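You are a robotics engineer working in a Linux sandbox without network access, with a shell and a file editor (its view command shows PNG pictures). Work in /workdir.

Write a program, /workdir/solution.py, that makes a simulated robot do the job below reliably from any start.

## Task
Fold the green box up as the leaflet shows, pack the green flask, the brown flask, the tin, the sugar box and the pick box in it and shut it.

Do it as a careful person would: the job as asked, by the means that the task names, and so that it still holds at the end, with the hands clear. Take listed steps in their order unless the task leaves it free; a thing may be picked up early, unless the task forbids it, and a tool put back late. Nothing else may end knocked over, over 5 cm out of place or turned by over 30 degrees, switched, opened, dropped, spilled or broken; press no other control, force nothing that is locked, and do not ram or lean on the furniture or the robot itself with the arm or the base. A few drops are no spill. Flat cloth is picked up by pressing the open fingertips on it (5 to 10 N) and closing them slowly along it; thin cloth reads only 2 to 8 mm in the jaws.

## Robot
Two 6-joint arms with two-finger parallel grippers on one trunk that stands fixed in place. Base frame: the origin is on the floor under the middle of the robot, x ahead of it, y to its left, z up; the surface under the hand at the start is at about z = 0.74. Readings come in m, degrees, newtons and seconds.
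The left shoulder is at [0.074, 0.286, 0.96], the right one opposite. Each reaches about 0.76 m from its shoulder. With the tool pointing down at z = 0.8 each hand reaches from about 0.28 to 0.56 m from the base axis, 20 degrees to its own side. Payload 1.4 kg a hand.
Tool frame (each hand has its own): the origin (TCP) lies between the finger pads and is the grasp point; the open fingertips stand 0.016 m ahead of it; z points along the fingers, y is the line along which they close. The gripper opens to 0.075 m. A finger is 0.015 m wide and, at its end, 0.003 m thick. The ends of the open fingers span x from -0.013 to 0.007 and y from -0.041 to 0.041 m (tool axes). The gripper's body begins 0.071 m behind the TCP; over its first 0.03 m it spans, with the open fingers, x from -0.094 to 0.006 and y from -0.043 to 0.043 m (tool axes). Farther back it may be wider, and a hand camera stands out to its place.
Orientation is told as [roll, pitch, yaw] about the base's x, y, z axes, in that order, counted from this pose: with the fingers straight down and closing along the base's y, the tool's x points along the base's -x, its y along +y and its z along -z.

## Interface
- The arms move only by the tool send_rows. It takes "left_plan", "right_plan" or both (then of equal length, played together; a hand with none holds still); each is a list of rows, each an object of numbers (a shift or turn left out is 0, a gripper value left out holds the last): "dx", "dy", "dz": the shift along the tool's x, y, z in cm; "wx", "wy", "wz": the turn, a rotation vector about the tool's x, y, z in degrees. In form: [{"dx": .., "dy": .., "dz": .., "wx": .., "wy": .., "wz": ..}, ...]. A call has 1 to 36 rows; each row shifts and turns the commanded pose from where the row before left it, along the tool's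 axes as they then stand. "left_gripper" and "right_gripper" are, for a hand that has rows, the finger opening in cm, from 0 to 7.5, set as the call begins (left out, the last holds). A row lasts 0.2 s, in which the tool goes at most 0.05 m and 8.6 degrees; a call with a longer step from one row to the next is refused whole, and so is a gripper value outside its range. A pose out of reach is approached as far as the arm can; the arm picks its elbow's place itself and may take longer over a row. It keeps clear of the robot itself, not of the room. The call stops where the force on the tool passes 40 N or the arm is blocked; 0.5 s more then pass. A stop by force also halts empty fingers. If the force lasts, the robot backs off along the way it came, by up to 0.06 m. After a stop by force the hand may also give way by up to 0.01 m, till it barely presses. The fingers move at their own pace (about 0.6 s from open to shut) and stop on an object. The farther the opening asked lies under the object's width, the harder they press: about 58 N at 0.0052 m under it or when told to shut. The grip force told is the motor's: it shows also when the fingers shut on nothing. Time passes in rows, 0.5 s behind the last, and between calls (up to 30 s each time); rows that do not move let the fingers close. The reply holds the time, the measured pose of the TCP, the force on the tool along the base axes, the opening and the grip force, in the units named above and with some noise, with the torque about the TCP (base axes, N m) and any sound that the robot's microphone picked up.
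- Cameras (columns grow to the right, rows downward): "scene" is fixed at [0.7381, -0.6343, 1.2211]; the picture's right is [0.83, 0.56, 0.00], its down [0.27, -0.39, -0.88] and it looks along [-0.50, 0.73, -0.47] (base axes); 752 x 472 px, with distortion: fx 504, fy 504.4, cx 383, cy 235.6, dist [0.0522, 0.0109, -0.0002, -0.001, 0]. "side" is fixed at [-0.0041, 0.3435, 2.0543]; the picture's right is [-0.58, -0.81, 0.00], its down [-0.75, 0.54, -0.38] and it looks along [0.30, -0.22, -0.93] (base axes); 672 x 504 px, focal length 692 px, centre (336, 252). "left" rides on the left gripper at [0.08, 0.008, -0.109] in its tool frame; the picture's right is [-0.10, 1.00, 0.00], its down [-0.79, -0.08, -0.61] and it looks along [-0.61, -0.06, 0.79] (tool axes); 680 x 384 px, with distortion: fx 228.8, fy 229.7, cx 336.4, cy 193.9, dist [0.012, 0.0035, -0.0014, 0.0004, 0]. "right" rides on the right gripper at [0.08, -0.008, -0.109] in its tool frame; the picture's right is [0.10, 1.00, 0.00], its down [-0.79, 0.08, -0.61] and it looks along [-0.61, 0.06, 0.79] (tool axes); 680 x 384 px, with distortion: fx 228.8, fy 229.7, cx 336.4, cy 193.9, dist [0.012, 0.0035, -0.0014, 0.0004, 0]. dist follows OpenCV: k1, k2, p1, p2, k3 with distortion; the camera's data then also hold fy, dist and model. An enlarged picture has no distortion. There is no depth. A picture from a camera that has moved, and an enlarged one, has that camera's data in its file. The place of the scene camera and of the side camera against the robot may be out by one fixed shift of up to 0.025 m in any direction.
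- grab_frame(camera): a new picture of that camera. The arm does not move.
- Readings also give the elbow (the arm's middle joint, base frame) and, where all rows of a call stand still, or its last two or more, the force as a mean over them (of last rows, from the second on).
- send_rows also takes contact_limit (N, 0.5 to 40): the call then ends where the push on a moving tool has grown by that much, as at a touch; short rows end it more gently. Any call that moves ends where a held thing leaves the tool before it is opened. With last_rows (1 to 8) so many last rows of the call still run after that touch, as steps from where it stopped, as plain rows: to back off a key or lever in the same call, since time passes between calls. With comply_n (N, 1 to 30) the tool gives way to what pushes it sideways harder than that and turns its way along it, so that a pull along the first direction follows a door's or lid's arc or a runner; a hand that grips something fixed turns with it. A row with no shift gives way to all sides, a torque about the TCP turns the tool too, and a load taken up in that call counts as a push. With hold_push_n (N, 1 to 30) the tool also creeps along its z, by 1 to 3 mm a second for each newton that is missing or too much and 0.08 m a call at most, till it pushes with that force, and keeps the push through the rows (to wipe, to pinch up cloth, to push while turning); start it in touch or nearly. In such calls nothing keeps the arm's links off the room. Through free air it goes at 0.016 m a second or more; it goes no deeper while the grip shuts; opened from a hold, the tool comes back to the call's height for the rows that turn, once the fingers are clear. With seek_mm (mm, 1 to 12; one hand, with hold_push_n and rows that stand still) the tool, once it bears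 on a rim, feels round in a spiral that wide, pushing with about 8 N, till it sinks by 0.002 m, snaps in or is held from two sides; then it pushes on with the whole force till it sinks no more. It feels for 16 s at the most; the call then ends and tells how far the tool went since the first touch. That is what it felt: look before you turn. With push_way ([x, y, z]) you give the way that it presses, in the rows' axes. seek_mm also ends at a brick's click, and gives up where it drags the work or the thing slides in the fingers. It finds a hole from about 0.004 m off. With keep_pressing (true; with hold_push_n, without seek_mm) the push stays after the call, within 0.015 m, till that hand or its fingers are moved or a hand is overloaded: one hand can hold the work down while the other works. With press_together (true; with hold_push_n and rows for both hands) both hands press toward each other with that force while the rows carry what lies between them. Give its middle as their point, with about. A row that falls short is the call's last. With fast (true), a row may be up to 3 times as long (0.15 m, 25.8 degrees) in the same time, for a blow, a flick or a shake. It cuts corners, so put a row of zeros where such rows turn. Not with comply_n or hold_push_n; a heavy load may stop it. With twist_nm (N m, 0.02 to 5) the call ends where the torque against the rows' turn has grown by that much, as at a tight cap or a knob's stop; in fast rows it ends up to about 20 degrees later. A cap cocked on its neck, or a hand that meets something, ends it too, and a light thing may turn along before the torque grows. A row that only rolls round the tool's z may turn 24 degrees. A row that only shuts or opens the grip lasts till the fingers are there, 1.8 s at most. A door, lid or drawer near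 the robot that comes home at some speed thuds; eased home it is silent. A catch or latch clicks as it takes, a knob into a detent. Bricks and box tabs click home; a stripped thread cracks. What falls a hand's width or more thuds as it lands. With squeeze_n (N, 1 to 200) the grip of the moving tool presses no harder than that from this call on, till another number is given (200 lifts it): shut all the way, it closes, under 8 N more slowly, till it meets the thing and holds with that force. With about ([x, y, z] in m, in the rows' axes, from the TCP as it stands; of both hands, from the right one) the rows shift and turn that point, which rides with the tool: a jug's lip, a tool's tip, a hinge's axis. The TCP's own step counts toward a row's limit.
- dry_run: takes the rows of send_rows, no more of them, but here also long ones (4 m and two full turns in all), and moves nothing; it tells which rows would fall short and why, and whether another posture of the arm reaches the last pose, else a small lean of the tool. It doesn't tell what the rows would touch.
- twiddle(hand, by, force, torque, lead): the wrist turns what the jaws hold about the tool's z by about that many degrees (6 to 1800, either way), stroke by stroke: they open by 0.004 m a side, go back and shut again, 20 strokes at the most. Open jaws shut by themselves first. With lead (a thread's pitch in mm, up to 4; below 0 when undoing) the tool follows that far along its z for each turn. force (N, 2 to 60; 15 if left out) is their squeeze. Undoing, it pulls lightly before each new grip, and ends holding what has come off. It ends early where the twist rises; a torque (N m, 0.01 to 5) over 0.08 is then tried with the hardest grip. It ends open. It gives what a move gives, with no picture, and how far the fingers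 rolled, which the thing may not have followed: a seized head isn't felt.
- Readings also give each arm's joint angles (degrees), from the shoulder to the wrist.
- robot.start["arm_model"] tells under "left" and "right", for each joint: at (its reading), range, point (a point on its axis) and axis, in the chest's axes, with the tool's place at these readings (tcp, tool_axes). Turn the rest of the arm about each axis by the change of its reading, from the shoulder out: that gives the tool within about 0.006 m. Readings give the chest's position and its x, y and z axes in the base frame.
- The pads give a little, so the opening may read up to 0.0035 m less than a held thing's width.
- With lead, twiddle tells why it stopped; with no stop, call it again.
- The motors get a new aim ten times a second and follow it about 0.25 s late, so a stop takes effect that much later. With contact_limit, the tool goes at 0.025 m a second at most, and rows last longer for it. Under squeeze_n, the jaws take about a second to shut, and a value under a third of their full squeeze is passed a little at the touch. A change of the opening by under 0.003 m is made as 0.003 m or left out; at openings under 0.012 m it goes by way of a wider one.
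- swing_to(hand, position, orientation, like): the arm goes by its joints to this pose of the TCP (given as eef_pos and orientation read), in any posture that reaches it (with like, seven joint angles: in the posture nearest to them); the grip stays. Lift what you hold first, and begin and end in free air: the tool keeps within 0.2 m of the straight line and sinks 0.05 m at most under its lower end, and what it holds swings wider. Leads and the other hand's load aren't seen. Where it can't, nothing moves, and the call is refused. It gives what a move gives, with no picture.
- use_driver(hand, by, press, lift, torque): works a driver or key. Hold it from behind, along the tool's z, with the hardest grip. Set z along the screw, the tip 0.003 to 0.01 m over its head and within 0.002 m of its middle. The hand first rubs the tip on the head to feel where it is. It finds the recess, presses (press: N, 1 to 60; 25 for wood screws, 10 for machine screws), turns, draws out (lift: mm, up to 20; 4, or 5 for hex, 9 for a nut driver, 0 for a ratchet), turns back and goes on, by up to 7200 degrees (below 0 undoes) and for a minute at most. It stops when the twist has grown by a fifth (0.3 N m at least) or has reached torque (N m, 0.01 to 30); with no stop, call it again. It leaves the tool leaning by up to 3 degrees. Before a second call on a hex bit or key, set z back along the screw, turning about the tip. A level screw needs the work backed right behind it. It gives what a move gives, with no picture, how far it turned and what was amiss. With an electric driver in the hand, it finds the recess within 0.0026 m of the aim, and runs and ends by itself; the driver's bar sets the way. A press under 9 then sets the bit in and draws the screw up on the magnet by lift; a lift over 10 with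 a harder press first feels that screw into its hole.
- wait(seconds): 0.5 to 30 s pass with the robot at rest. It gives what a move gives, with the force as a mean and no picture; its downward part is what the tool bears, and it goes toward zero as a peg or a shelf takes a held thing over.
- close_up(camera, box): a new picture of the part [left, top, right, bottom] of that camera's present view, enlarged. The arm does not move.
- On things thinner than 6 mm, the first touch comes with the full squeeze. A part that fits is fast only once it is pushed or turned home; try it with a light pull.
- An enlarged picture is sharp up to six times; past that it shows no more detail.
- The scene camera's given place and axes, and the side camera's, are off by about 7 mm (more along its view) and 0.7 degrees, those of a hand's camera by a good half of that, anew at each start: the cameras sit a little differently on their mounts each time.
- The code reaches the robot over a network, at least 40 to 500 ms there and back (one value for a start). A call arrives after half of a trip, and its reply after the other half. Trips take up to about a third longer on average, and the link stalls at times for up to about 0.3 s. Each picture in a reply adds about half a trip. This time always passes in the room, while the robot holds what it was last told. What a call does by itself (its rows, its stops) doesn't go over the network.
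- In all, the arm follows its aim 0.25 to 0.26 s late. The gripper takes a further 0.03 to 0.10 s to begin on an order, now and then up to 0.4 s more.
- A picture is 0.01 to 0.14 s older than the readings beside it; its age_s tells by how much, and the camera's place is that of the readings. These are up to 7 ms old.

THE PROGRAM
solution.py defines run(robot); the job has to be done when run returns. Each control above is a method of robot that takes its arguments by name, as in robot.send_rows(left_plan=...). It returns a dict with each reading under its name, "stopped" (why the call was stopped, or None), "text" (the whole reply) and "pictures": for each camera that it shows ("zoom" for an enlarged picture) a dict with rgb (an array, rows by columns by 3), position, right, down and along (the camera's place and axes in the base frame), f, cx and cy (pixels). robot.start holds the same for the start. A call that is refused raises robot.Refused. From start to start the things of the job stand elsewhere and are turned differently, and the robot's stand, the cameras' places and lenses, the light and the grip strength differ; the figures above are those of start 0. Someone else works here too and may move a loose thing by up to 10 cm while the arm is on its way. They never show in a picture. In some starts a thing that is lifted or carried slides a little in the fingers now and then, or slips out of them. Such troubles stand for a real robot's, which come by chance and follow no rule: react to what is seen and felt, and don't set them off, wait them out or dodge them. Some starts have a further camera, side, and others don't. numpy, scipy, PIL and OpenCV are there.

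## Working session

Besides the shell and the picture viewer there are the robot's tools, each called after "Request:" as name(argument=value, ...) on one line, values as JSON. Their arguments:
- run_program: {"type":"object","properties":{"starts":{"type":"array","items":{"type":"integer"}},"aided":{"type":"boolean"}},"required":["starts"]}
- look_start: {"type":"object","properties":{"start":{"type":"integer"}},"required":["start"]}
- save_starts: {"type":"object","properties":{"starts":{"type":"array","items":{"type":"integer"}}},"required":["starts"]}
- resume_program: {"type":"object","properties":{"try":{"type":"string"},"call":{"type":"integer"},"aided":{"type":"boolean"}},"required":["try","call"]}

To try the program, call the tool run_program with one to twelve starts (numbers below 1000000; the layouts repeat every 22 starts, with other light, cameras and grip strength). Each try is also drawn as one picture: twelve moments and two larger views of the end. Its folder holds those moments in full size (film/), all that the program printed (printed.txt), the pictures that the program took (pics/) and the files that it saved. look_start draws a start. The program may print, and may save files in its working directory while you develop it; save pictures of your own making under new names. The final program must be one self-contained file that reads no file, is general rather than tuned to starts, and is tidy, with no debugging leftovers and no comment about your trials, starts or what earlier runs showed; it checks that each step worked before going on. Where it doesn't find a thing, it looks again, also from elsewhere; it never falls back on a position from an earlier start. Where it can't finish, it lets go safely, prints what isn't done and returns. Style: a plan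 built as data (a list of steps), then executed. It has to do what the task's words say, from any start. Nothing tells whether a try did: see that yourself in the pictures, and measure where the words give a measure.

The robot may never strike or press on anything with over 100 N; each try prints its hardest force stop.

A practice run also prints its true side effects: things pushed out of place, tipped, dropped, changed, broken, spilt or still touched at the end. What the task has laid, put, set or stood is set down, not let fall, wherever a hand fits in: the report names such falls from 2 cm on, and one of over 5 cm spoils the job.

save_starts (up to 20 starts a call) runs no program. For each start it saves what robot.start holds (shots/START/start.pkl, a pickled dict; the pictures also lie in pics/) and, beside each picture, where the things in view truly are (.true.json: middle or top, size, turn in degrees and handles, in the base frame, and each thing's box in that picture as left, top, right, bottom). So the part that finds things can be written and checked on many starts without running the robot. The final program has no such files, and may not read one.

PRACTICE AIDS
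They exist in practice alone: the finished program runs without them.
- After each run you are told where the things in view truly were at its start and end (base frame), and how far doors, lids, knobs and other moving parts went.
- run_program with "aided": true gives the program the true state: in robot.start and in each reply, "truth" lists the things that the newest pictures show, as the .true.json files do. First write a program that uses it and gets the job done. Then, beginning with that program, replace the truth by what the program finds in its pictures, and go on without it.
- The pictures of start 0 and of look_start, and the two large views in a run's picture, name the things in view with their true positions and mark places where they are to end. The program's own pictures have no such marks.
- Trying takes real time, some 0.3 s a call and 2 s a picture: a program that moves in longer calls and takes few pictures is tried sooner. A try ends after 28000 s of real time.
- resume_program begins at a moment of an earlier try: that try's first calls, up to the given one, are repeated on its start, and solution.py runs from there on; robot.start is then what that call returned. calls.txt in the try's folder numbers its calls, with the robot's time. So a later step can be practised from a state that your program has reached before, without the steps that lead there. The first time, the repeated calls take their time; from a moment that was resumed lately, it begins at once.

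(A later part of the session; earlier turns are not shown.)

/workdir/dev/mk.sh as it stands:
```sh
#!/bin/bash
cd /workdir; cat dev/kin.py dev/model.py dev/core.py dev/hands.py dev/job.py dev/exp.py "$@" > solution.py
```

```bash
cd /workdir && cat dev/job.py
```

```text
def lean_pose(h, p, tilt, spin=0, lean=0):
    e = unit((np.asarray(p) - [.06, .3 if h == "left" else -.3, 0]) * [1, 1, 0])
    return tip_pose(rot(np.cross(e, UP), tilt) @ rot(e, lean) @ rot(UP, spin) @ tool(-UP, -e), p)
PARK = {"left": tip_pose(attitude(200), (.3, .45, .92)), "right": tip_pose(attitude(180), (.33, -.3, .95))}
class Crease:
    """A panel's hinge as it lies in the room, at a place along it."""
    def __init__(self, F, name, along):
        parent, at, axis, _ = PANELS[name]; R = F[parent][:3, :3]
        a = np.array([*axis, 0.]); d = np.cross(UP, a); c = np.array([*at, 0]) / 1000
        self.length = ((OUTLINE[name] - c) @ d).max()
        self.at = apply(F[parent], np.where(a != 0, along, c)); self.flat, self.up, self.axis = R @ d, R @ UP, R @ a
    def out(self, angle): return rot(self.axis, angle) @ self.flat
    def inward(self, angle): return rot(self.axis, angle) @ self.up
def touching(R, p, push):
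    """The pose in which the end of the shut fingers touches p, pushing that way."""
    y, x = abs(R[:, 1] @ push), abs(R[:, 0] @ push)
    return tip_pose(R, p - push * (.003 * y + .006 * x))
class Job(Hands):
    def __init__(self, robot):
        super().__init__(robot); self.angles = {}
    def see_flat(self, h):
        pic = self.picture(h, "cal"); C = self.camera(h)
        X, _ = find_blank(pic, C, self.B)
        if X is None: return
        C2, n, total = fit_camera(pic, frames(self.B, {}), self.B @ X, reaches=(6, 4, 3))
        if n > 60 and n > .55 * total: self.arm[h].learn(self.q(h), C2)
        print("cal", h, n, total, np.round((C2 @ inv(self.arm[h].mount()) - C @ inv(self.arm[h].mount()))[:3, 3] * 1000))
    def find(self):
        P = self.robot.start["pictures"]; self.fixed = {c: P[c] for c in ("scene", "side") if c in P}
        flat = frames(np.eye(4), {})
        X = {c: fit_camera(P[c], flat, find_blank(P[c], cam_pose(P[c]))[0], reaches=(6, 4, 3))[0] for c in ("left", "scene")}
        B = level(cam_pose(P["scene"]) @ inv(X["scene"])); tip = (B @ X["left"] @ inv(cam_mount("left")))[:3, 3]
        B[:2, 3] += (read_pose(self.r, "left")[:3, 3] - tip)[:2]; self.B = B
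        self.arm["left"].learn(self.q("left"), B @ X["left"])
    def calibrate(self, h, views):
        for u, v, z, spin, lean, tilt in views:
            self.go(**{h: Way(lean_pose(h, apply(self.B, (u, v, z)), tilt, spin, lean), free=True, rest=1)}); self.see_flat(h)
    def drag(self, to, press=20):
        G = tip_pose(attitude(180), (0, -.05, .0014)); down = -press * UP
        pull = down + press * .5 * unit((to @ G - self.B @ G)[:3, 3])
        self.go(self.over("left", shifted(self.B @ G, .01 * UP)) + [Way(self.B @ G, speed=.03), Way(None, down, rest=1)], grips={"left": .075})
        self.go([Way(None, pull), Way(to @ G, pull, .06, rest=1), Way(None, down), Way(None), Way(shifted(to @ G, .06 * UP))]); self.B = to
    def hold(self, h, at, att, force=20):
        T = self.B @ tip_pose(attitude(*att), (*at, .0014))
        self.go(**{h: self.over(h, shifted(T, .012 * UP)) + [Way(T, speed=.03), Way(None, -force * UP, rest=1)]}, grips={h: 0})
    def park(self, h):
        self.go(**{h: self.over(h, PARK[h])[:3]})
    def pinch(self, h, name, along, att, peak=40, press=25, push=0, squeeze=11, length=None, height=.09, dwell=0, slide=0):
        """Takes the flat panel between its edge and its crease and rolls it up a little."""
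        c = Crease(frames(self.B, self.angles), name, along); R = self.B[:3, :3] @ attitude(*att); L = length or c.length
        s = np.sign(R[:, 1] @ c.flat); wide, w = min(.075, L + .02), L + .005; down = -press * UP - c.flat * push
        def at(roll, w, back, z=0): return tip_pose(rot(c.axis, roll) @ R, c.at - c.flat * back + UP * (THICK / 2 + z), -s * w / 2)
        def bear(k, w): return (0, -s * k * w / 2, TIP[2])
        back = (wide - L) / 2
        self.go(**{h: self.over(h, at(-3, wide, back - slide, .012), height) + [Way(None)]}, grips={h: wide}, squeeze_n=200); self.settle(h); self.show(h, "hover", [name])
        if slide: self.go(**{h: Way(at(-3, wide, back, .006), -c.flat * 2, .05)}); self.show(h, "slid", [name])
        self.go(**{h: [Way(at(-3, wide, back), speed=.025), Way(None, -press * UP, rest=1, at=bear(.3, wide))]}); self.show(h, "press", [name])
        self.go(**{h: Way(at(-3.5, w, .006), down, at=bear(.45, w))}, grips={h: w}); self.show(h, "close %.0f" % self.r[h + "_gripper_force"], [name])
        self.go(**{h: [Way(at(r, w, .005), down, at=bear(1, w)) for r in np.linspace(-3, peak, 8)]}, grips={h: 0}, squeeze_n=squeeze); self.show(h, "roll %.0f" % self.r[h + "_gripper_force"], [name])
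        if dwell: self.take(self.robot.wait(seconds=dwell)); self.show(h, "held %.0f" % self.r[h + "_gripper_force"], [name])
        self.go(**{h: [Way(None, at=bear(1, w)), Way(at(peak, w, .005, .01)), Way(at(peak / 2, w, .005, .03)), Way(at(0, w, .005, .04))]}, grips={h: .075}, squeeze_n=200); self.show(h, "off", [name])
        self.angles[name] = 15
    def sweep(self, h, name, along, att, angles, need=3.5, cap=7, extra=0, length=None, height=.09, w=.075, only=None, dwell=8, stay=False, clear=.009):
        """Pushes the raised panel round its crease with the inside of one finger."""
        c = Crease(frames(self.B, self.angles), name, along); R = self.B[:3, :3] @ attitude(*att); start = self.angles[name]; L = length or c.length
        y = np.sign(R[:, 1] @ c.flat) * w / 2 if w else -np.sign(R[:, 1] @ c.flat) * .003; tip = (0, y, TIP[2]); depth = min(.013, L * np.sin(np.radians(start)))
        def at(a, gap=0):
            if a < 89: return tip_pose(R, c.at + c.out(a) * L + c.flat * (gap + .001) - UP * depth, y)
            return tip_pose(R, c.at + c.out(a) * (L - .012) - c.inward(a) * (THICK / 2 + gap), y)
        def force(a, f): return c.inward(a) * f * min(1, .2 + (a - start) / 50) - c.out(a) * np.interp(a, (45, 80), (3.5, 0))
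        self.go(**{h: self.over(h, shifted(at(start, clear), .012 * UP), height)}, grips={h: w}); self.settle(h)
        ways = [Way(at(start, clear), speed=.04), Way(at(start), force(start, need), .03, at=tip)]; last = start
        for end in angles:
            self.go(**{h: ways + [Way(at(a), force(a, need), .05, at=tip) for a in np.linspace(last, end, int((end - last) / 15) + 2)[1:]]}); last = end; ways = []
            self.show(h, "sweep %d" % end, only or [name])
            if end >= 90: need = np.clip(self.felt(h) @ c.inward(end) + (extra if end == angles[-2] else 0), 1, cap)
        if stay: return
        self.take(self.robot.wait(seconds=dwell)); self.show(h, 'dwelt', only or [name])
        back = np.linspace(last, 90, 4)[1:]
        self.go(**{h: [Way(at(a, .002), force(a, need) * (a - 90) / (last - 90), .06, at=tip) for a in back] + [Way(at(90, .015)), Way(shifted(at(90, .015), .04 * UP))]}); self.show(h, "free", only or [name])
        self.angles[name] = max(last - 58, last / 2)
    def turn_ear(self, h, name, peak=140, lean=86):
        """Takes the ear between the fingers and turns it in about its crease."""
        side = name.split()[0]; s = 1 if side == "far" else -1
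        c = Crease(frames(self.B, {side: lean}), name, s * .1354); start = self.angles.get(name, 0); down = -np.sign(c.axis[2]) * c.axis
        def at(a, z=0): return tip_pose(tool(down, s * c.out(a)), c.at + c.out(a) * (.037 + s * .009) - down * z)
        self.go(**{h: self.over(h, at(start, .035))}, grips={h: .035}); self.settle(h)
        self.go(**{h: Way(at(start), speed=.05)}); self.go(grips={h: .004}); self.show(h, "fork", [name, side])
        self.go(**{h: [Way(at(a)) for a in np.linspace(start, peak, 11)[1:]]}); self.show(h, "turned", [name, side])
        self.take(self.robot.wait(seconds=5)); self.show(h, "dwelt", [name, side])
        self.go(**{h: [Way(at(a)) for a in np.linspace(peak, 80, 6)[1:]]})
        self.go(**{h: [Way(None), Way(at(80, .05))]}, grips={h: .014}); self.show(h, "free", [name, side])
        self.angles[name] = peak - 60
    def raise_front(self, h, along=-.02, w=.046):
        R = self.B[:3, :3] @ attitude(180); c = Crease(frames(self.B, {}), "front", along); N = ["front", "top", "inner", "far", "far front ear", "near", "near front ear"]
        def at(a, need=3.5): return Way(tip_pose(R, c.at + c.out(a) * .055 + c.flat * .001 - UP * .013, w / 2), c.inward(a) * need - c.out(a) * np.interp(a, (45, 80), (3.5, 0)), .04, at=(0, w / 2, TIP[2]))
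        self.go(**{h: at(45)}, grips={h: w}); self.show(h, "narrow", N)
        self.go(**{h: [at(a) for a in (55, 65, 75)]}); self.show(h, "75", N)
        self.go(**{h: [at(a) for a in (83, 90)]}); self.show(h, "90", N)
    def roll_in(self, h, along=-.02):
        """Holds the upright front wall with one finger and rolls the inner wall down with the other."""
        R = self.B[:3, :3] @ attitude(180); u, v = self.B[:3, 0], self.B[:3, 1]; N = ["front", "top", "inner", "far", "far front ear", "near", "near front ear"]
        def at(roll, w, z, push=0, down=0, k=1): return Way(tip_pose(rot(u, -roll) @ R, apply(self.B, (along, .0832, z)), w / 2), -v * push - UP * down, .04, at=(0, k * w / 2, TIP[2]))
        self.go(**{h: at(0, .075, .042, 2.5)}, grips={h: .075}); self.show(h, "wide", N)
        self.go(**{h: at(55, .075, .042, 2.5)}); self.show(h, "rolled", N)
        for w in (.061, .047): self.go(**{h: at(55, w, .042, 2.5)}, grips={h: w})
        self.show(h, "over", N)
        self.go(**{h: [at(20, .047, .042, 2, 3, -1), at(0, .047, .04, 1, 6, -1)]}); self.show(h, "down", N)
        for w, z in ((.047, .035), (.038, .027), (.028, .019), (.018, .016)):
            for down in (5, 11):
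                self.go(**{h: at(0, w, z, 0, down, -1)}, grips={h: w}); self.show(h, "w%d" % (w * 1000), N)
                if (self.now(h) - self.goal(h))[2, 3] < .007: break
```

```bash
cd /workdir && cat dev/kin.py dev/core.py
```

```text
import numpy as np, cv2, time, pickle
from scipy import ndimage
from scipy.optimize import least_squares
from scipy.spatial.transform import Rotation as Rot
np.set_printoptions(precision=4, suppress=True, linewidth=170)
HANDS = ("left", "right")
DOWN = np.diag([-1.0, 1.0, -1.0])
def unit(v):
    v = np.asarray(v, float); return v / np.linalg.norm(v)
def rot(axis, deg):
    return cv2.Rodrigues(unit(axis) * np.radians(deg))[0]
def pose(R=np.eye(3), p=(0, 0, 0)):
    T = np.eye(4); T[:3, :3] = R; T[:3, 3] = p; return T
def inv(T):
    return pose(T[:3, :3].T, -T[:3, :3].T @ T[:3, 3])
def apply(T, p):
    return np.asarray(p, float) @ T[:3, :3].T + T[:3, 3]
def rotvec(R):
    return np.degrees(Rot.from_matrix(R).as_rotvec())
def rpy(o):
    return Rot.from_euler("xyz", o, degrees=True).as_matrix() @ DOWN
def read_pose(r, h):
    return pose(rpy(r[h + "_orientation"]), r[h + "_eef_pos"])
def blend(A, B, t):
    w = Rot.from_matrix(A[:3, :3].T @ B[:3, :3]).as_rotvec()
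    return pose(A[:3, :3] @ Rot.from_rotvec(w * t).as_matrix(), A[:3, 3] * (1 - t) + B[:3, 3] * t)
LIM = np.array([[-148, 173], [-88, 118], [2, 175], [-88, 88], [2, 178], [-118, 118.]])
def chain(h):
    s = 1 if h == "left" else -1
    P = np.array([[.06, .3*s, .96], [.08, .3*s, .96], [.08, .3*s, 1.224], [.02, .3*s, 1.469], [.02, .3*s, 1.543], [.02, .3*s, 1.543]])
    A = np.array([[0, 0, -s], [0, 1, 0], [0, 1, 0], [0, 1, 0], [-s, 0, 0], [0, 1, 0.]])
    T = pose(np.array([[1, 0, 0], [0, 0, s], [0, -s, 0.]]).T, [.064, .1337*s, 1.543])
    return P, A, T
def fk(h, q, full=False):
    P, A, T = chain(h); M = np.eye(4); pts = []; ax = []
    for p, a, t in zip(P, A, q):
        pts.append(apply(M, p)); ax.append(M[:3, :3] @ a)
        R = rot(a, t); M = M @ pose(R, p - R @ p)
    return (M @ T, np.array(pts), np.array(ax)) if full else M @ T
def ik(h, T):
    s = 1 if h == "left" else -1
    x, z = T[:3, 0], T[:3, 2]
    W = T[:3, 3] - .044 * x - .1663 * z - [.06, .3 * s, .96]
    az = np.arctan2(W[1], W[0]); e = np.array([np.cos(az), np.sin(az), 0]); n = np.array([-e[1], e[0], 0])
    phi = np.arctan2(z @ e, z[2])
    if phi < -1: phi += 2*np.pi
    q5 = np.degrees(np.arccos(np.clip(-s * (z @ n), -1, 1)))
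    r, hh = W @ e - .02 - .074 * np.sin(phi), W[2] - .074 * np.cos(phi)
    l1, l2 = .264, np.hypot(.06, .245); d = np.hypot(r, hh)
    c = (d*d - l1*l1 - l2*l2) / (2*l1*l2)
    b = np.arccos(np.clip(c, -1, 1))
    q2 = np.arctan2(r, hh) - np.arctan2(l2*np.sin(b), l1 + l2*np.cos(b))
    q3 = b + np.arctan2(.06, .245)
    a5 = np.cos(phi) * e - np.sin(phi) * np.array([0, 0, 1.])
    q6 = np.degrees(np.arctan2(np.cross(a5, x) @ (-s * z), a5 @ x))
    q = np.array([-s*np.degrees(az), np.degrees(q2), np.degrees(q3), np.degrees(phi - q2 - q3), q5, q6])
    margin = min((q - LIM[:, 0]).min(), (LIM[:, 1] - q).min(), (l1 + l2 - d) * 1000)
    return q, margin
def joints(r, h):
    return np.delete(r[h + "_joint angles"], 2)
def tool(z, x):
    z = unit(z); x = np.asarray(x, float); x = unit(x - z * (x @ z))
    return np.column_stack([x, np.cross(z, x), z])
def cam_pose(pic):
    R = np.column_stack([pic["right"], pic["down"], pic["along"]])
    U, _, V = np.linalg.svd(R)
    return pose(U @ V, pic["position"])
def project(pic, P, C=None):
    Q = apply(inv(cam_pose(pic) if C is None else C), P)
    z = np.maximum(Q[..., 2], 1e-4); x, y = Q[..., 0] / z, Q[..., 1] / z
    k1, k2, p1, p2, k3 = pic.get("dist", (0,) * 5)
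    r = np.minimum(x*x + y*y, 9); k = 1 + r * (k1 + r * (k2 + r * k3))
    x, y = x*k + 2*p1*x*y + p2*(r + 2*x*x), y*k + p1*(r + 2*y*y) + 2*p2*x*y
    return np.stack([pic["f"] * x + pic["cx"], pic.get("fy", pic["f"]) * y + pic["cy"]], -1)
def rays(pic, xy):
    K = np.array([[pic["f"], 0, pic["cx"]], [0, pic.get("fy", pic["f"]), pic["cy"]], [0, 0, 1]])
    n = cv2.undistortPoints(np.asarray(xy, float).reshape(-1, 1, 2), K, np.array(pic.get("dist", (0,) * 5), float))[:, 0]
    return np.column_stack([n, np.ones(len(n))])
def green_mask(rgb):
    f = cv2.GaussianBlur(rgb.astype(np.float32), (0, 0), 1)
    r, g, b = f[..., 0], f[..., 1], f[..., 2]
    return (g > 1.14 * r + 2) & (g > 1.04 * b + 2) & (g > 30)
def _flat_distance():
    m = np.zeros((800, 1000), np.uint8)
    for poly in OUTLINE.values():
        cv2.fillPoly(m, [np.round((poly[:, 1::-1] * 1000 + [550, 400]) * 16).astype(np.int32)], 1, shift=4)
    m = cv2.morphologyEx(m, cv2.MORPH_CLOSE, np.ones((7, 7), np.uint8))
    return (cv2.distanceTransform(1 - m, cv2.DIST_L2, 5) - cv2.distanceTransform(m, cv2.DIST_L2, 5)) / 1000
FLAT_DISTANCE = _flat_distance()
def flat_distance(P):
    return ndimage.map_coordinates(FLAT_DISTANCE, (P[:, :2] * 1000 + [400, 550]).T, order=1, mode="nearest")
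def find_blank(pic, C, guess=None):
    """Pose of the camera in the frame of the flat blank, and the share of the green border that fits."""
    m = cv2.morphologyEx(green_mask(pic["rgb"]).astype(np.uint8), cv2.MORPH_CLOSE, np.ones((5, 5), np.uint8))
    n, lab, stats, _ = cv2.connectedComponentsWithStats(m)
    if n < 2: return None, 0
    m = (lab == 1 + stats[1:, 4].argmax()).astype(np.uint8)
    xy = max(cv2.findContours(m, cv2.RETR_EXTERNAL, cv2.CHAIN_APPROX_NONE)[0], key=len)[:, 0]
    H, W = m.shape; lum = pic["rgb"].mean(2)
    dark = cv2.morphologyEx(((lum < .62 * np.median(lum[m > 0])) & (m == 0)).astype(np.uint8), cv2.MORPH_OPEN, np.ones((6, 6), np.uint8))
    dark = cv2.dilate(dark, np.ones((9, 9), np.uint8))
    xy = xy[(xy[:, 0] > 2) & (xy[:, 0] < W - 3) & (xy[:, 1] > 2) & (xy[:, 1] < H - 3) & (dark[xy[:, 1], xy[:, 0]] == 0)]
    if len(xy) < 80: return None, 0
    D = rays(pic, xy[::max(1, len(xy) // 250)]); body = np.argwhere(m > 0)[:, ::-1]; Din = rays(pic, body[::max(1, len(body) // 150)])
    def on_card(X, D):
        d = D @ X[:3, :3].T
        return X[:3, 3] + d * ((THICK / 2 - X[2, 3]) / np.minimum(d[:, 2], -.03))[:, None]
    if guess is None:
        X = pose(p=(0, 0, -TABLE)) @ C; P = on_card(X, D); mid = (np.percentile(P, 3, 0) + np.percentile(P, 97, 0)) / 2
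        seeds = [pose(p=(0, dv, 0)) @ pose(rot((0, 0, 1), -a)) @ pose(p=-mid * [1, 1, 0]) @ X for a in range(0, 360, 30) for dv in (-.13, -.065, 0)]
    else:
        seeds = [inv(guess) @ C]
    best = (None, -1)
    for X0 in seeds:
        def place(x): return pose(rot((0, 0, 1), x[2]), (x[0], x[1], 0)) @ nudge(X0, np.r_[0, 0, 0, np.radians(x[3:6])]) + pose(np.zeros((3, 3)), (0, 0, x[6])) - np.diag([0, 0, 0, 1])
        def res(x):
            X = place(x)
            return np.r_[flat_distance(on_card(X, D)), np.maximum(flat_distance(on_card(X, Din)), 0), x[3:6] * .001, x[6] * .3]
        x = np.zeros(7)
        for scale in (.03, .01, .004):
            x = least_squares(res, x, loss="cauchy", f_scale=scale, x_scale=[.01, .01, 2, 2, 2, 2, .01], diff_step=None, max_nfev=15).x
        r = res(x); score = np.mean(np.abs(r[:len(D)]) < .003) - np.mean(r[len(D):-4] > .003)
        if score > best[1]: best = (place(x), score)
    return best
def level(B):
    return pose(rot((0, 0, 1), np.degrees(np.arctan2(B[1, 0] - B[0, 1], B[0, 0] + B[1, 1]))), (B[0, 3], B[1, 3], TABLE + THICK / 2))
def cam_mount(h):
    s = 1 if h == "left" else -1
    return pose(tool((-.61, -.06 * s, .79), (-.0977 * s, .9952, 0)), (.08, .008 * s, -.109))
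def gravity_load(h, q):
    T, P, A = fk(h, q, True); mass = (1.5, 1, .5, .9)
    at = ((P[1] + P[2]) / 2, (P[2] + P[3]) / 2, (P[3] + P[4]) / 2, P[4] + T[:3, 2] * .05)
    return T, P, A, np.array([0] + [sum(A[j] @ np.cross(at[k] - P[j], (0, 0, -9.81 * mass[k])) for k in range(j - 1, 4)) for j in range(1, 5)] + [0])
SAG = np.array([0, .09, .13, .35, .7, 0])
STIFFNESS = np.array([80, 80, 80, 10, 10, 10])
def strain(h, q, load):
    """How far the joints' aim must lie beyond q to exert load: a force (base axes) and its torque arm (tool axes)."""
    T, P, A = fk(h, q, True)
    return np.degrees(np.cross(A, apply(T, load[3:]) - P) @ load[:3] / STIFFNESS)
def friction(h, q, load):
    """By how many degrees each joint trails its aim, and by how many it sags."""
    weight = gravity_load(h, q)[3]; net = weight - np.radians(strain(h, q, load)) * STIFFNESS
    return np.array([.35, .15, .15, .7, .65, .6]) + np.abs(net) * [.15, .15, .19, 1, 1, 0], weight * [0, .03, .06, 0, 0, 0]
LATER = np.array([0, 0, 0, .09, .09, .09])
class Arm:
    """What is known of one arm: where its hand truly is for given joint readings."""
    SIGMA = np.r_[2, 2, 2, 5, 2, 2, 20, 20, 12, .4, .4, 4, 4, 4, .5, .5, .5]
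    def __init__(self, name):
        self.name = name; self.x = np.zeros(17); self.seen = []; self.local = None
        self.foot = pose(p=(.06, .3 if name == "left" else -.3, .92))
    def rigid(self, q, x, sag=None):
        sag = gravity_load(self.name, q)[3] * SAG if sag is None else sag
        return nudge(self.foot, np.r_[x[6:9] / 1000, np.radians(x[9:11]), 0]) @ inv(self.foot) @ fk(self.name, q + x[:6] + sag)
    def mount(self, x=None):
        x = self.x if x is None else x
        return nudge(cam_mount(self.name), np.r_[x[11:14] / 1000, np.radians(x[14:17])])
    @staticmethod
    def kernel(A, B):
        d = (((A[:, None] - B[None]) / [35, 25, 25, 50, 70, 200]) ** 2).sum(-1)
        return np.exp(-d / 2)
    def true_pose(self, q):
        T = self.rigid(q, self.x)
        if self.local is None: return T
        d = (self.kernel(q[None], self.local[0]) @ self.local[1])[0]
        return pose(Rot.from_rotvec(np.radians(d[3:])).as_matrix() @ T[:3, :3], T[:3, 3] + d[:3] / 1000)
    def joints_for(self, T):
        G = T
        for _ in range(5):
            q, margin = ik(self.name, G); N = self.true_pose(q); F = fk(self.name, q)
            G = pose(T[:3, :3] @ N[:3, :3].T @ F[:3, :3], F[:3, 3] + T[:3, 3] - N[:3, 3])
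        return ik(self.name, G)
    def learn(self, q, C):
        self.seen.append((q, C, gravity_load(self.name, q)[3] * SAG))
        Q = np.array([s[0] for s in self.seen]); K = self.kernel(Q, Q); I = np.eye(len(Q))
        Ks = [K * s ** 2 + I * n ** 2 for s, n in ((5, .8), (2, .8), (1.5, .8), (.2, .2), (.2, .2), (.2, .2))]
        white = [np.linalg.inv(np.linalg.cholesky(k)) for k in Ks]
        def errors(x):
            M = inv(self.mount(x)); out = []
            for q, C, sag in self.seen:
                T, N = C @ M, self.rigid(q, x, sag)
                out.append(np.r_[(T[:3, 3] - N[:3, 3]) * 1000, rotvec(T[:3, :3] @ N[:3, :3].T)])
            return np.array(out)
        def res(x):
            E = errors(x)
            return np.concatenate([w @ E[:, i] for i, w in enumerate(white)] + [x / self.SIGMA])
        self.x = least_squares(res, self.x, max_nfev=3).x
        E = errors(self.x); S = (5, 2, 1.5, .2, .2, .2)
        self.local = Q, np.column_stack([S[i] ** 2 * np.linalg.solve(Ks[i], E[:, i]) for i in range(6)])
```

```bash
cd /workdir && cat dev/model.py dev/exp.py dev/e3.py dev/e4.py dev/e6.py dev/mock.py dev/v.py dev/lib.py
```

```text
TABLE = 0.74
THICK = 0.0028
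def _mirror(half):
    return half + [(-u, v) for u, v in half[::-1]]
def _panels():
    P = {"base": (None, None, None, _mirror([(106.4, -81.6), (106.4, 81.8)])),
         "front": ("base", (0, 81.8), (1, 0), _mirror([(107.8, 81.8), (107.8, 135)])),
         "top": ("front", (0, 135), (1, 0), _mirror([(103.6, 135), (103.6, 142)])),
         "inner": ("top", (0, 142), (1, 0), _mirror([(103.3, 142), (100.3, 192.2), (77, 192.2), (74.5, 195.5), (44, 195.5), (41.5, 192.2)])),
         "back": ("base", (0, -81.6), (-1, 0), _mirror([(106.4, -134.6), (106.4, -81.6)])),
         "lid": ("back", (0, -134.6), (-1, 0), _mirror([(102.4, -287.5), (102.4, -134.6)])),
         "flap": ("lid", (0, -287.5), (-1, 0), _mirror([(85.3, -331.5), (98, -287.5)]))}
    for n, s in (("far", 1), ("near", -1)):
        def side(points): return [(s * u, v) for u, v in points][::s]
        P[n] = ("base", (s * 106.4, 0), (0, -s), side([(106.4, -78.3), (159.5, -78.3), (159.5, 78.3), (106.4, 78.3)]))
        P[n + " front ear"] = (n, (s * 133, 78.3), (1, 0), side([(110, 78.3), (157.5, 78.3), (157.5, 118), (147.5, 138), (110, 138)]))
        P[n + " back ear"] = (n, (s * 133, -78.3), (-1, 0), side([(110, -138), (147.5, -138), (157.5, -118), (157.5, -78.3), (110, -78.3)]))
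        P[n + " wing"] = ("lid", (s * 101.9, -211), (0, -s), side([(101.9, -280.7), (146.8, -262), (146.8, -189.5), (137.5, -171), (129, -158), (120, -148.8), (110.5, -142.8), (101.9, -140.8)]))
    return P
PANELS = _panels()
OUTLINE = {n: np.array([(u / 1000, v / 1000, 0) for u, v in p[3]]) for n, p in PANELS.items()}
def frames(B, angles):
    F = {"base": B}
    for n, (parent, at, axis, _) in PANELS.items():
        if parent:
            R = rot((*axis, 0), angles.get(n, 0)); c = np.array([*at, 0]) / 1000
            F[n] = F[parent] @ pose(R, c - R @ c)
    return F
def inside(poly, P):
    a, b = poly[:, None, :2], np.roll(poly, -1, 0)[:, None, :2]
    x, y = P[None, :, 0], P[None, :, 1]
    cross = ((a[..., 1] > y) != (b[..., 1] > y)) & (x < (b[..., 0] - a[..., 0]) * (y - a[..., 1]) / (b[..., 1] - a[..., 1] + 1e-12) + a[..., 0])
    return cross.sum(0) % 2 == 1
def hits(F, eye, P):
    """For rays from eye through P: per panel the ray parameter of the hit (inf if none)."""
    out = []
    for n in PANELS:
        I = inv(F[n]); e = apply(I, eye); d = apply(I, P) - e
        t = -e[2] / np.where(np.abs(d[:, 2]) < 1e-9, 1e-9, d[:, 2])
        out.append(np.where((t > 0) & inside(OUTLINE[n], e + d * t[:, None]), t, np.inf))
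    return np.array(out)
def _samples(gap=0.006):
    S = []
    for i, (n, poly) in enumerate(OUTLINE.items()):
        for a, b in zip(poly, np.roll(poly, -1, 0)):
            L = np.linalg.norm(b - a); k = int(round(L / gap))
            if L < 0.008: continue
            t = (b - a) / L
            for s in (np.arange(k) + .5) / k:
                S.append((i, *(a + (b - a) * s), *t, t[1], -t[0], 0))
    S = np.array(S)
    return S[:, 0].astype(int), S[:, 1:4], S[:, 4:7], S[:, 7:10]
S_PANEL, S_POINT, S_ALONG, S_OUT = _samples()
def greenness(rgb):
    f = cv2.GaussianBlur(rgb.astype(np.float32), (0, 0), 0.7)
    return f[..., 1] - 0.5 * (f[..., 0] + f[..., 2])
def draw_model(pic, F, C=None, colour=(255, 0, 255), im=None, k=1):
    im = cv2.resize(pic["rgb"], None, fx=k, fy=k, interpolation=cv2.INTER_CUBIC) if im is None else im
    C = cam_pose(pic) if C is None else C
    T = np.array(list(F[n] for n in PANELS))[S_PANEL]
    up = np.sign(np.einsum("ni,ni->n", C[:3, 3] - T[:, :3, 3], T[:, :3, 2]))
    P = np.einsum("nij,nj->ni", T[:, :3, :3], S_POINT) + T[:, :3, 3] + T[:, :3, 2] * up[:, None] * THICK / 2
    vis = (hits(F, C[:3, 3], P).min(0) > 0.995) & (apply(inv(C), P)[:, 2] > .02)
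    for x, y in (project(pic, P[vis], C) + .5) * k - .5:
        if abs(x) < 5000 and abs(y) < 5000: cv2.circle(im, (int(round(x)), int(round(y))), 1, colour, -1)
    return im
def nudge(T, d):
    return T @ pose(Rot.from_rotvec(d[3:]).as_matrix(), d[:3])
def edge_matches(pic, C, F, reach):
    """Outline samples that stand against something not green, and the green border found near each."""
    if "green" not in pic:
        pic["green"] = greenness(pic["rgb"])
    G = pic["green"]; H, W = G.shape; eye = C[:3, 3]
    T = np.array([F[n] for n in PANELS])[S_PANEL]
    up = np.sign(np.einsum("ni,ni->n", eye - T[:, :3, 3], T[:, :3, 2]))
    local = S_POINT + np.outer(up, [0, 0, THICK / 2])
    P, A, O = [np.einsum("nij,nj->ni", T[:, :3, :3], v) for v in (local, S_ALONG, S_OUT)]
    P = P + T[:, :3, 3]
    xy = project(pic, P, C); t = project(pic, P + A * 1e-3, C) - xy
    n = np.column_stack([t[:, 1], -t[:, 0]]); n /= np.linalg.norm(n, axis=1)[:, None] + 1e-12
    o = np.einsum("ni,ni->n", project(pic, P + O * 1e-3, C) - xy, n); n *= np.sign(o)[:, None]
    ray = P - eye; dist = np.linalg.norm(ray, axis=1)
    N = np.cross(A, ray); N /= np.linalg.norm(N, axis=1)[:, None] + 1e-12; N *= np.sign(np.einsum("ni,ni->n", N, O))[:, None]
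    ok = (apply(inv(C), P)[:, 2] > .03) & (xy[:, 0] > 3) & (xy[:, 0] < W - 4) & (xy[:, 1] > 3) & (xy[:, 1] < H - 4)
    idx = np.flatnonzero(ok)
    if len(idx):
        gap = np.maximum(.004, 3 * dist[idx] / pic["f"])[:, None]
        free = np.isinf(hits(F, eye, P[idx] + N[idx] * gap).min(0)) & np.isinf(hits(F, eye, P[idx] + N[idx] * gap * 2).min(0))
        idx = idx[free]
    if not len(idx):
        return idx, local[idx], xy[idx], n[idx], np.zeros(0), 0
    s = np.arange(-reach - 3, reach + 3.01, .5)
    Q = (xy[idx, None] + n[idx, None] * s[None, :, None]).astype(np.float32)
    prof = cv2.remap(G, Q[..., 0], Q[..., 1], cv2.INTER_LINEAR, borderMode=cv2.BORDER_REPLICATE)
    drop = prof[:, :-4] - prof[:, 4:]; s2 = s[2:-2]
    level = np.maximum(np.percentile(prof[:, :6], 70), 8)
    score = drop * np.exp(-0.5 * (s2 / (reach * .8 + 1)) ** 2)
    j = np.clip(score.argmax(1), 1, len(s2) - 2); r = np.arange(len(idx))
    a, b, c = drop[r, j - 1], drop[r, j], drop[r, j + 1]
    off = s2[j] + .5 * np.clip(.5 * (a - c) / np.minimum(a - 2 * b + c, -1e-6), -1, 1)
    good = b > 0.15 * level
    total = len(idx); idx = idx[good]
    return idx, local[idx], xy[idx] + n[idx] * off[good, None], n[idx], np.minimum(b[good] / (.4 * level), 1), total
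def fit_camera(pic, F, C, reaches=(24, 16, 10, 6, 4, 3, 3), prior=(.02, .1)):
    C0 = C
    for reach in reaches:
        idx, local, target, n, w, total = edge_matches(pic, C, F, reach)
        if len(idx) < 10: return C, 0, 99
        T = np.array([F[k] for k in PANELS])[S_PANEL[idx]]
        P = np.einsum("nij,nj->ni", T[:, :3, :3], local) + T[:, :3, 3]
        def res(C): return np.einsum("ni,ni->n", project(pic, P, C) - target, n)
        for it in range(4):
            r = res(C); J = np.column_stack([(res(nudge(C, e * 1e-5)) - r) / 1e-5 for e in np.eye(6)])
            ww = w / (1 + (r / (reach / 4)) ** 2) ** 2
            D = inv(C0) @ C; d0 = np.r_[D[:3, 3], np.radians(rotvec(D[:3, :3]))]; L = np.diag(np.repeat(prior, 3) ** -2.)
            C = nudge(C, -np.linalg.solve(J.T @ (J * ww[:, None]) + L, J.T @ (ww * r) + L @ d0))
    r = res(C)
    return C, int((np.abs(r) < 1).sum()), total
def true_name(n): return n[10:].replace("left", "far").replace("right", "near").replace("lid wing", "wing").replace("lid flap", "flap").replace(" side", "").replace("wall top", "top").replace(" wall", "")
class Rig(Job):
    calls0 = 0; off = None
    def mark(s, name):
        d = {k: v for k, v in s.__dict__.items() if k not in ("robot", "log", "r")}; d["arm"] = {h: a.__dict__ for h, a in s.arm.items()}; d["calls"] = s.calls0 + len(s.log)
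        pickle.dump(d, open("ck_%s.pkl" % name, "wb")); print("ck", name, d["calls"])
    def restore(s, path):
        d = pickle.load(open("/workdir/runs/" + path, "rb"))
        for h, a in d.pop("arm").items(): s.arm[h].__dict__.update(a)
        s.__dict__.update(d); s.calls0 = d["calls"]
        s.force = {h: np.r_[f, TIP][:6] for h, f in s.force.items()}; s.lead = {h: np.clip(f, -1, 1) for h, f in s.lead.items()}
        if "left_eef_pos" not in s.r: s.r = s.robot.wait(seconds=.5); s.calls0 += 1
    def zoom(s, P, size, tag="v", cam="scene"):
        p = s.fixed[cam]; H, W = p["rgb"].shape[:2]; P = apply(s.B, P)
        c = project(p, P); k = size * p["f"] / np.linalg.norm(P - p["position"]) / 2
        b = [max(0, c[0] - k * W / H), max(0, c[1] - k), min(W, c[0] + k * W / H), min(H, c[1] + k)]
        return s.take(s.robot.close_up(camera=cam, box=[int(v) for v in b]), tag)["pictures"]["zoom"]
    def truth(s):
        T = (s.log[-1] if s.log else s.r).get("truth", []); b = [t for t in T if t["name"] == "green box"]
        return (pose(rot(UP, b[0]["yaw"] + 180), (*b[0]["centre"][:2], .7414)) if b else None), {true_name(t["name"]): t["now"] for t in T if "now" in t}, (b[0] if b else None)
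    def peek(s):
        B, a, _ = s.truth(); s.last_truth = a
        if B is not None: s.B = s.off @ B
        s.angles.update(a)
    quiet = ()
    def show(s, h, tag="", only=None):
        if any(tag.startswith(q) for q in s.quiet): return
        T = inv(s.B) @ s.now(h); G = inv(s.B) @ s.goal(h); B, a, b = s.truth(); r = lambda v, k=1000: " ".join("%.0f" % (x * k) for x in v)
        box = "" if B is None or s.off is None else "box %s %.0f t%d" % (r((inv(s.B) @ s.off @ B)[:2, 3]), rotvec((inv(s.B) @ s.off @ B)[:3, :3])[2], b["tilt"])
        print(tag, "tip", r(apply(T, s.force[h][3:])), "err", r(apply(T, s.force[h][3:]) - apply(G, s.force[h][3:])), "F", " ".join("%.1f" % x for x in s.felt(h)), "w%.0f" % (s.width(h) * 1000), box, "|", ", ".join("%s=%.0f" % (k, v) for k, v in sorted(a.items()) if (k in only if only else abs(v) > 2)), *[l for l in s.r.get("text", "").splitlines() if "sound" in l.lower() or "click" in l.lower()])
    def save(s): pickle.dump(s.log, open("log.pkl", "wb"))
def guarded(f):
    def run(robot):
        import traceback
        g = Rig(robot)
        try: f(g)
        except Exception as e: print("FAILED", repr(e), [(t.name, t.lineno) for t in traceback.extract_tb(e.__traceback__)][1:4])
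        g.save()
    return run
def run(robot):
    g = Rig(robot)
    try:
        g.find(); g.off = g.B @ inv(g.truth()[0])
        g.calibrate("left", [(-.06, .05, .12, 0, 0, 15), (0, -.05, .1, 60, 0, 10)])
        to = pose(p=(np.clip(g.B[0, 3] - .04, .375, .43), .36, g.B[2, 3]))
        g.drag(to); g.picture("side"); g.peek(); print("B", g.B[:3, 3], rotvec(g.B[:3, :3]))
        g.calibrate("left", [(-.06, .05, .12, 0, 0, 15), (.1, -.02, .1, 85, 0, 10), (-.1, -.05, .1, 85, 0, 10), (.0, -.1, .1, -75, 20, 10), (0.1, -.2, .1, 0, -25, 35)])
        g.park("left")
        g.calibrate("right", [(-.08, -.3, .14, 0, 0, 25), (-.03, -.25, .1, 70, 0, 30), (0, -.2, .1, -70, 15, 35), (0, -.15, .1, 0, -20, 45)])
        g.mark("cal")
        for name, at, hatt, att in (("far", (-.06, -.17), (330, -7, -14), (270, -10, 0)), ("near", (0, -.17), (180, -21, -21), (270, 10, 10))):
            g.park("left"); g.hold("right", at, hatt); g.picture("side"); g.peek()
            g.lift("left", name, -.05, att); g.peek()
            g.sweep("left", name, -.05, att, .042, (60, 100, 135, 145)); g.go(g.over("left", g.goal("left"))[:2]); g.picture("left", "v"); g.peek()
        g.mark("sides")
    finally: g.save()
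@guarded
def run(g):
    g.restore("034_start0/ck_front0.pkl")
    N = ["front", "top", "inner"]
    g.sweep("left", "front", -.02, (180, 0, 0), (45,), length=.056, height=.03, only=N, stay=True, clear=.015)
    g.raise_front("left"); g.picture("left", "v")
    g.roll_in("left"); g.picture("left", "v")
    g.go(grips={"left": 0}, squeeze_n=30); g.show("left", "squeezed", N); g.mark("squeezed")
    g.go([Way(None), Way(shifted(g.goal("left"), .08 * UP))], grips={"left": .03}, squeeze_n=200); g.show("left", "open"); g.park("left"); g.picture("side"); g.show("left"); g.mark("tray"); g.zoom((0, .08, .03), .2); g.picture("left", "v")
@guarded
def run(g):
    g.restore("020_start0/ck_flat.pkl"); g.park("right"); g.quiet = ("hover", "press")
    for name, along, az, kw in (("far wing", -.21, 270, {}), ("inner", -.025, 180, dict(length=.0502)), ("flap", 0, 180, {}), ("near wing", -.215, 90, {}), ("far", -.02, 270, {}), ("near", -.02, 270, {})):
        g.picture("side"); g.peek()
        try: g.pinch("left", name, along, (az, 0, 0), **kw)
        except Trouble as e: print(e)
    g.park("left"); g.picture("side"); g.show("left")
"""Ideal robot, to catch crashes and reach problems: mock.py RUN_DIR [log index] ; env A="far=20,..." sets the truth angles, BOX=x,y"""
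import sys, os, runpy
exec(open('/workdir/dev/lib.py').read())
if sys.argv[1].startswith('shots'): L=[pickle.load(open(sys.argv[1]+'/start.pkl','rb'))]
else: L=load(sys.argv[1])
k=int(sys.argv[2]) if len(sys.argv)>2 else len(L)
NAMES=["right side","left side","front wall","wall top","inner wall","back wall","lid","lid flap"]+[s+p for s in("left ","right ") for p in("front ear","back ear","lid wing")]
class R:
    class Refused(Exception): pass
    def __init__(s):
        s.start=dict(L[min(k,len(L))-1]); s.cmd={h:read_pose(s.start,h) for h in HANDS}; s.r=dict(s.start); s.n=0; s.rows=0
        s.pics={c:p for l in L[:k] for c,p in l['pictures'].items()}
        T={t['name']:dict(t) for l in L[:k] for t in l.get('truth',[])}
        T.setdefault('green box',dict(name='green box',centre=[.371,.251,.741],yaw=-179,tilt=0))
        for n in NAMES:
            T.setdefault('green box '+n,dict(name='green box '+n,now=0))
            if T['green box '+n]['now']<5: T['green box '+n]['now']=float(os.environ.get('A',0)) if 'side' in n or 'wing' in n or 'flap' in n else 0
        s.start['truth']=list(T.values()); T={k:dict(v) for k,v in T.items()}
        if os.environ.get('BOX'): T['green box']['centre']=[*eval(os.environ['BOX']),.741]; T['green box']['yaw']=180
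        s.r['truth']=[]
    def put(s,h): s.r[h+'_eef_pos']=list(s.cmd[h][:3,3]); s.r[h+'_orientation']=list(Rot.from_matrix(s.cmd[h][:3,:3]@DOWN).as_euler('xyz',degrees=True))
    def send_rows(s,**a):
        s.n+=1; s.rows+=len(a.get('left_plan') or a['right_plan'])
        for h in HANDS:
            for r in a.get(h+'_plan',[]):
                d=[r.get(x,0) for x in('dx','dy','dz','wx','wy','wz')]
                assert np.linalg.norm(d[:3])<=5 and np.linalg.norm(d[3:])<=8.6,d
                s.cmd[h]=nudge(s.cmd[h],np.r_[np.array(d[:3])/100,np.radians(d[3:])])
            s.put(h)
            if h+'_gripper' in a: s.r[h+'_gripper_width']=a[h+'_gripper']/100
        return dict(s.r,pictures={},stopped=None,text='')
    def dry_run(s,**a): return dict(text="")
    def wait(s,seconds): return dict(s.r,pictures={},stopped=None)
    def grab_frame(s,camera):
        p=dict(s.pics.get(camera) or next(iter(s.pics.values()))); p['rgb']=p['rgb']*0; p.pop('green',0)
        return dict(pictures={camera:p},stopped=None,truth=s.r['truth'])
    def close_up(s,camera,box): return dict(pictures={'zoom':next(iter(s.pics.values()))},stopped=None,truth=s.r['truth'])
os.makedirs('/tmp/mock',exist_ok=True); os.chdir('/tmp/mock')
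import io, contextlib
buf=io.StringIO(); r=R(); t0=time.time()
try:
    with contextlib.redirect_stdout(buf): runpy.run_path('/workdir/solution.py')['run'](r)
finally:
    print('mock calls',r.n,'rows',r.rows,'cpu %.0f'%(time.time()-t0),'| last:',buf.getvalue().splitlines()[-1:])
exec(open('/workdir/dev/lib.py').read())
tag=sys.argv[1] if len(sys.argv)>1 else 'v'; cols=int(sys.argv[2]) if len(sys.argv)>2 else 3; k=float(sys.argv[3]) if len(sys.argv)>3 else .6
L=load(sys.argv[4] if len(sys.argv)>4 else None); ims=[]
for l in L:
    if l['tag'].startswith(tag):
        for p in l['pictures'].values():
            im=(255*(p['rgb']/255.)**.75).astype(np.uint8); cv2.putText(im,l['tag'],(5,25),0,.8,(255,255,0),2); ims.append(im)
sheet(ims,cols,'v',k)
import os, sys
for f in ('kin','model','core'): exec(open('/workdir/dev/%s.py'%f).read())
def sheet(ims, cols, name, k=1):
    ims=[cv2.resize(i,None,fx=k,fy=k,interpolation=cv2.INTER_AREA) for i in ims]
    h=max(i.shape[0] for i in ims); w=max(i.shape[1] for i in ims); rows=-(-len(ims)//cols)
    M=np.zeros((rows*h,cols*w,3),np.uint8)
    for j,i in enumerate(ims): M[j//cols*h:j//cols*h+i.shape[0], j%cols*w:j%cols*w+i.shape[1]]=i
    cv2.imwrite('/workdir/pics/%s.png'%name,M[:,:,::-1])
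def true_box(l):
    b=[t for t in l["truth"] if t["name"]=="green box"][0]
    return pose(rot([0,0,1], b["yaw"] + 180), (*b["centre"][:2], .7414))
def last(k=1):
    import glob
    return sorted(glob.glob('/workdir/runs/*'))[-k]
def load(d=None):
    L=pickle.load(open((d or last())+'/log.pkl','rb'))
    for i in range(1,len(L)):
        if 'left_eef_pos' not in L[i]: L[i]={**L[i-1],**L[i]}
    return L
```

View /workdir/start0/pics/000_scene.png

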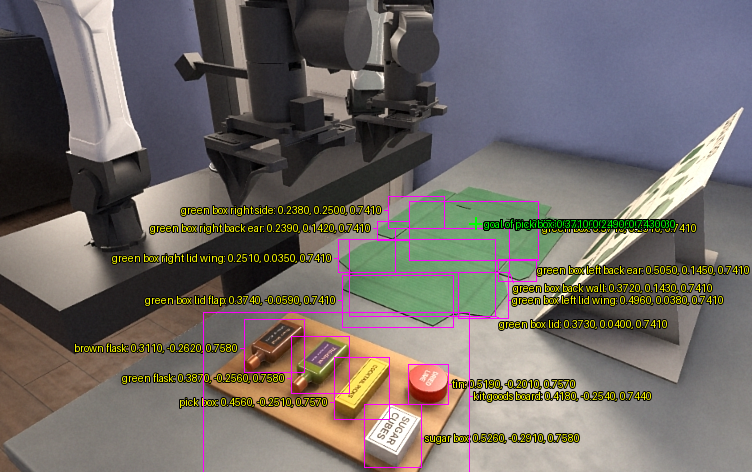

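```bash
cd /workdir && for r in 034 036 038; do echo == $r; cat runs/${r}_start0/printed.txt | cut -c1-220; done; ls runs/036_start0 runs/036_start0/pics runs/036_start0/film
```

```text
== 034
slid tip -27 100 7 err -2 -11 2 F -0.0 -0.2 0.2 w75 box 0 0 0 t0 | front=1
close 7 tip -23 90 -2 err 2 -3 -2 F 0.2 -1.1 -24.6 w64 box 0 0 0 t0 | front=1
roll 17 tip -22 76 -4 err 3 -1 -5 F 0.1 -3.3 -22.6 w50 box 0 0 0 t0 | front=44
off tip -24 110 43 err 1 2 1 F -0.2 -0.6 -0.8 w75 box 0 0 0 t0 | front=19
pinched tip -24 110 43 err 1 2 1 F -0.2 -0.6 -0.8 w75 box 0 0 0 t0 | front=19, inner=3, top=73
ck front0 134
sweep 45 tip -23 122 29 err -3 -1 2 F 0.4 -4.4 -0.3 w75 box 0 0 0 t1 | far front ear=79, front=37, inner=3, top=73
sweep 70 tip -23 109 46 err -3 7 6 F 0.8 -4.7 -1.4 w75 box 0 0 0 t3 | far front ear=80, front=54, inner=3, top=73
sweep 92 tip -23 85 50 err -3 3 6 F 0.5 -3.6 -3.6 w75 box 0 0 0 t2 | far front ear=99, front=85, inner=3, top=65
ck front 140
rolled tip -23 84 44 err -3 1 -0 F 1.2 -2.5 0.8 w75 box 0 0 0 t0 | front=87, inner=2, top=63
over tip -24 80 49 err -4 -3 5 F 0.9 -2.2 0.1 w38 box 0 0 0 t2 | front=91, inner=2, top=60
down tip -22 86 57 err -2 3 25 F 1.4 1.6 -15.6 w38 box 0 0 0 t0 | front=92, inner=21, top=64
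w28 tip -23 83 46 err -3 0 18 F 0.9 1.1 -11.9 w30 box 0 0 0 t0 | front=91, inner=24, top=86
FAILED Trouble('stopped in row 1 (left hand): the held thing left the tool; the commanded pose is now the measured one') [('run', 567), ('roll_in', 518), ('go', 374)]
== 036
rolled tip -23 84 43 err -3 1 -1 F 1.2 -2.5 0.8 w75 box 0 0 0 t0 | front=87, inner=2, top=63
over tip -23 80 49 err -3 -3 5 F 0.7 -2.4 -0.3 w38 box 0 0 0 t2 | front=90, inner=2, top=60
down tip -23 85 57 err -3 2 25 F 1.4 1.5 -15.2 w38 box 0 0 0 t0 | front=92, inner=22, top=63
w28 tip -23 84 45 err -3 1 17 F 0.9 1.0 -11.4 w30 box 0 0 0 t0 | front=91, inner=25, top=86
w18 tip -23 86 41 err -3 3 19 F 1.0 0.8 -13.6 w17 box 0 0 0 t0 | front=90, inner=44, top=99
w11 tip -23 85 41 err -3 2 21 F 1.0 0.9 -14.1 w13 box 0 0 0 t0 | front=90, inner=60, top=98
squeezed tip -23 85 41 err -3 2 21 F 1.0 0.9 -14.1 w13 box 0 0 0 t0 | front=90, inner=60, top=98
ck squeezed 152
open tip -15 80 99 err 5 2 -1 F -0.7 -0.3 0.6 w30 box 0 2 0 t0 | far front ear=81, front=52, inner=31, near=83, near front ear=82, top=73
 tip -98 101 178 err 2 3 -0 F -0.2 -0.4 0.2 w30 box 0 2 0 t0 | inner=31, near back ear=80, near front ear=82, top=73
ck tray 155
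== 038
sweep 45 tip -25 121 27 err -5 -1 1 F 0.6 -4.3 -0.9 w75 box 0 0 0 t2 | front=38, inner=3, top=73
narrow tip -26 118 29 err -6 -4 3 F 0.7 -4.1 -1.1 w46 box 0 0 0 t1 | far front ear=80, front=46, inner=3, near=82, near front ear=81, top=73
75 tip -25 98 45 err -5 1 5 F 0.9 -3.5 -2.4 w46 box 0 0 0 t2 | far front ear=84, front=69, inner=3, near=80, near front ear=85, top=70
90 tip -24 86 47 err -4 3 5 F 0.8 -3.9 -2.0 w46 box 0 0 0 t2 | far front ear=93, front=84, inner=1, near=80, near front ear=91, top=57
wide tip -24 86 45 err -4 2 3 F 0.5 -3.0 0.0 w75 box 0 0 0 t1 | far front ear=96, front=85, inner=1, near=80, near front ear=94, top=59
FAILED Trouble('the left hand does not reach so far [-37.  67.  57.  95.  48. -57.]') [('run', 579), ('roll_in', 526), ('go', 366)]
runs/036_start0:
calls.txt
ck_squeezed.pkl
ck_tray.pkl
film
film.png
log.pkl
pics
printed.txt
solution.py

runs/036_start0/film:
00_337s.png
01_337s.png
02_337s.png
03_356s.png
04_356s.png
05_356s.png
06_356s.png
07_356s.png
08_356s.png
09_359s.png
10_359s.png
11_359s.png

runs/036_start0/pics:
185_zoom.json
185_zoom.png
195_zoom.json
195_zoom.png
200_side.json
200_side.png
201_zoom.json
201_zoom.png
202_left.json
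202_left.png
```

```bash
cd /workdir && python3 dev/v.py v 2 .8 runs/036_start0 && ls runs/038_start0/pics
```

```text
176_side.json
176_side.png
184_left.json
184_left.png
```

View /workdir/pics/v.png

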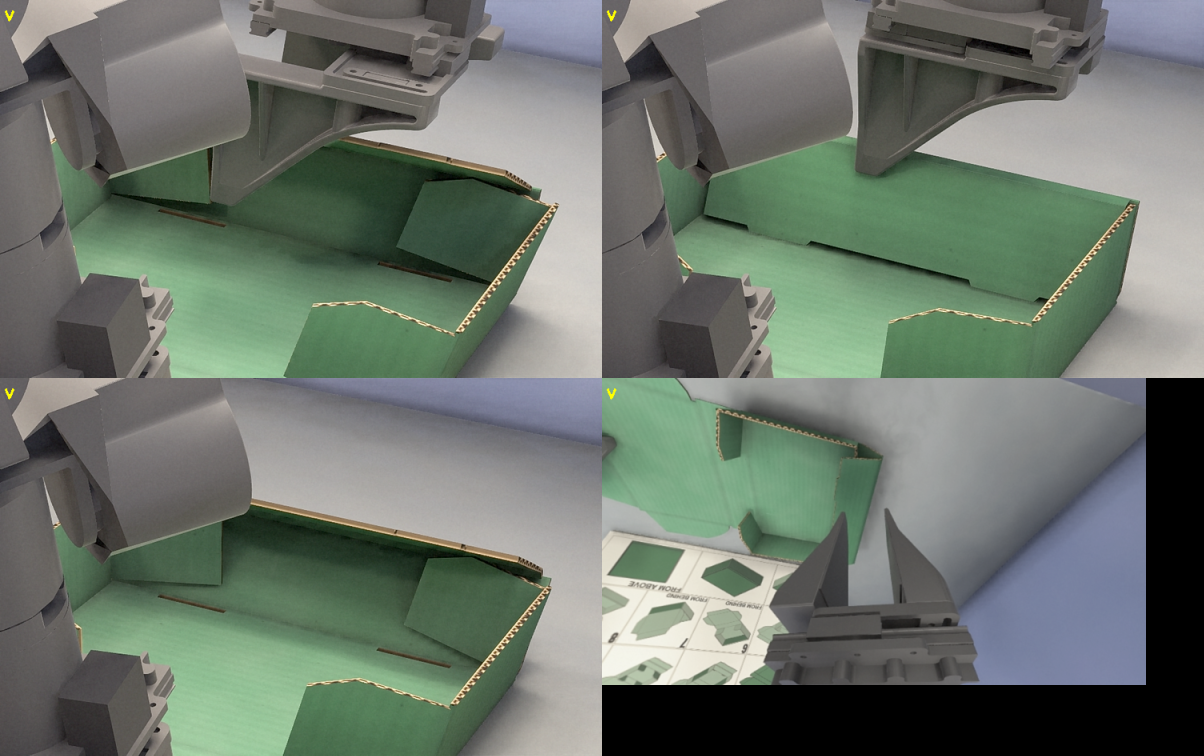

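```bash
cd /workdir && sed -i 's/at(55, /at(45, /g' dev/job.py && dev/mk.sh dev/e4.py && python3 dev/mock.py runs/034_start0 3
```

```text
mock calls 7 rows 28 cpu 0 | last: ["FAILED StopIteration() [('run', 578), ('picture', 345), ('grab_frame', 35)]"]
```

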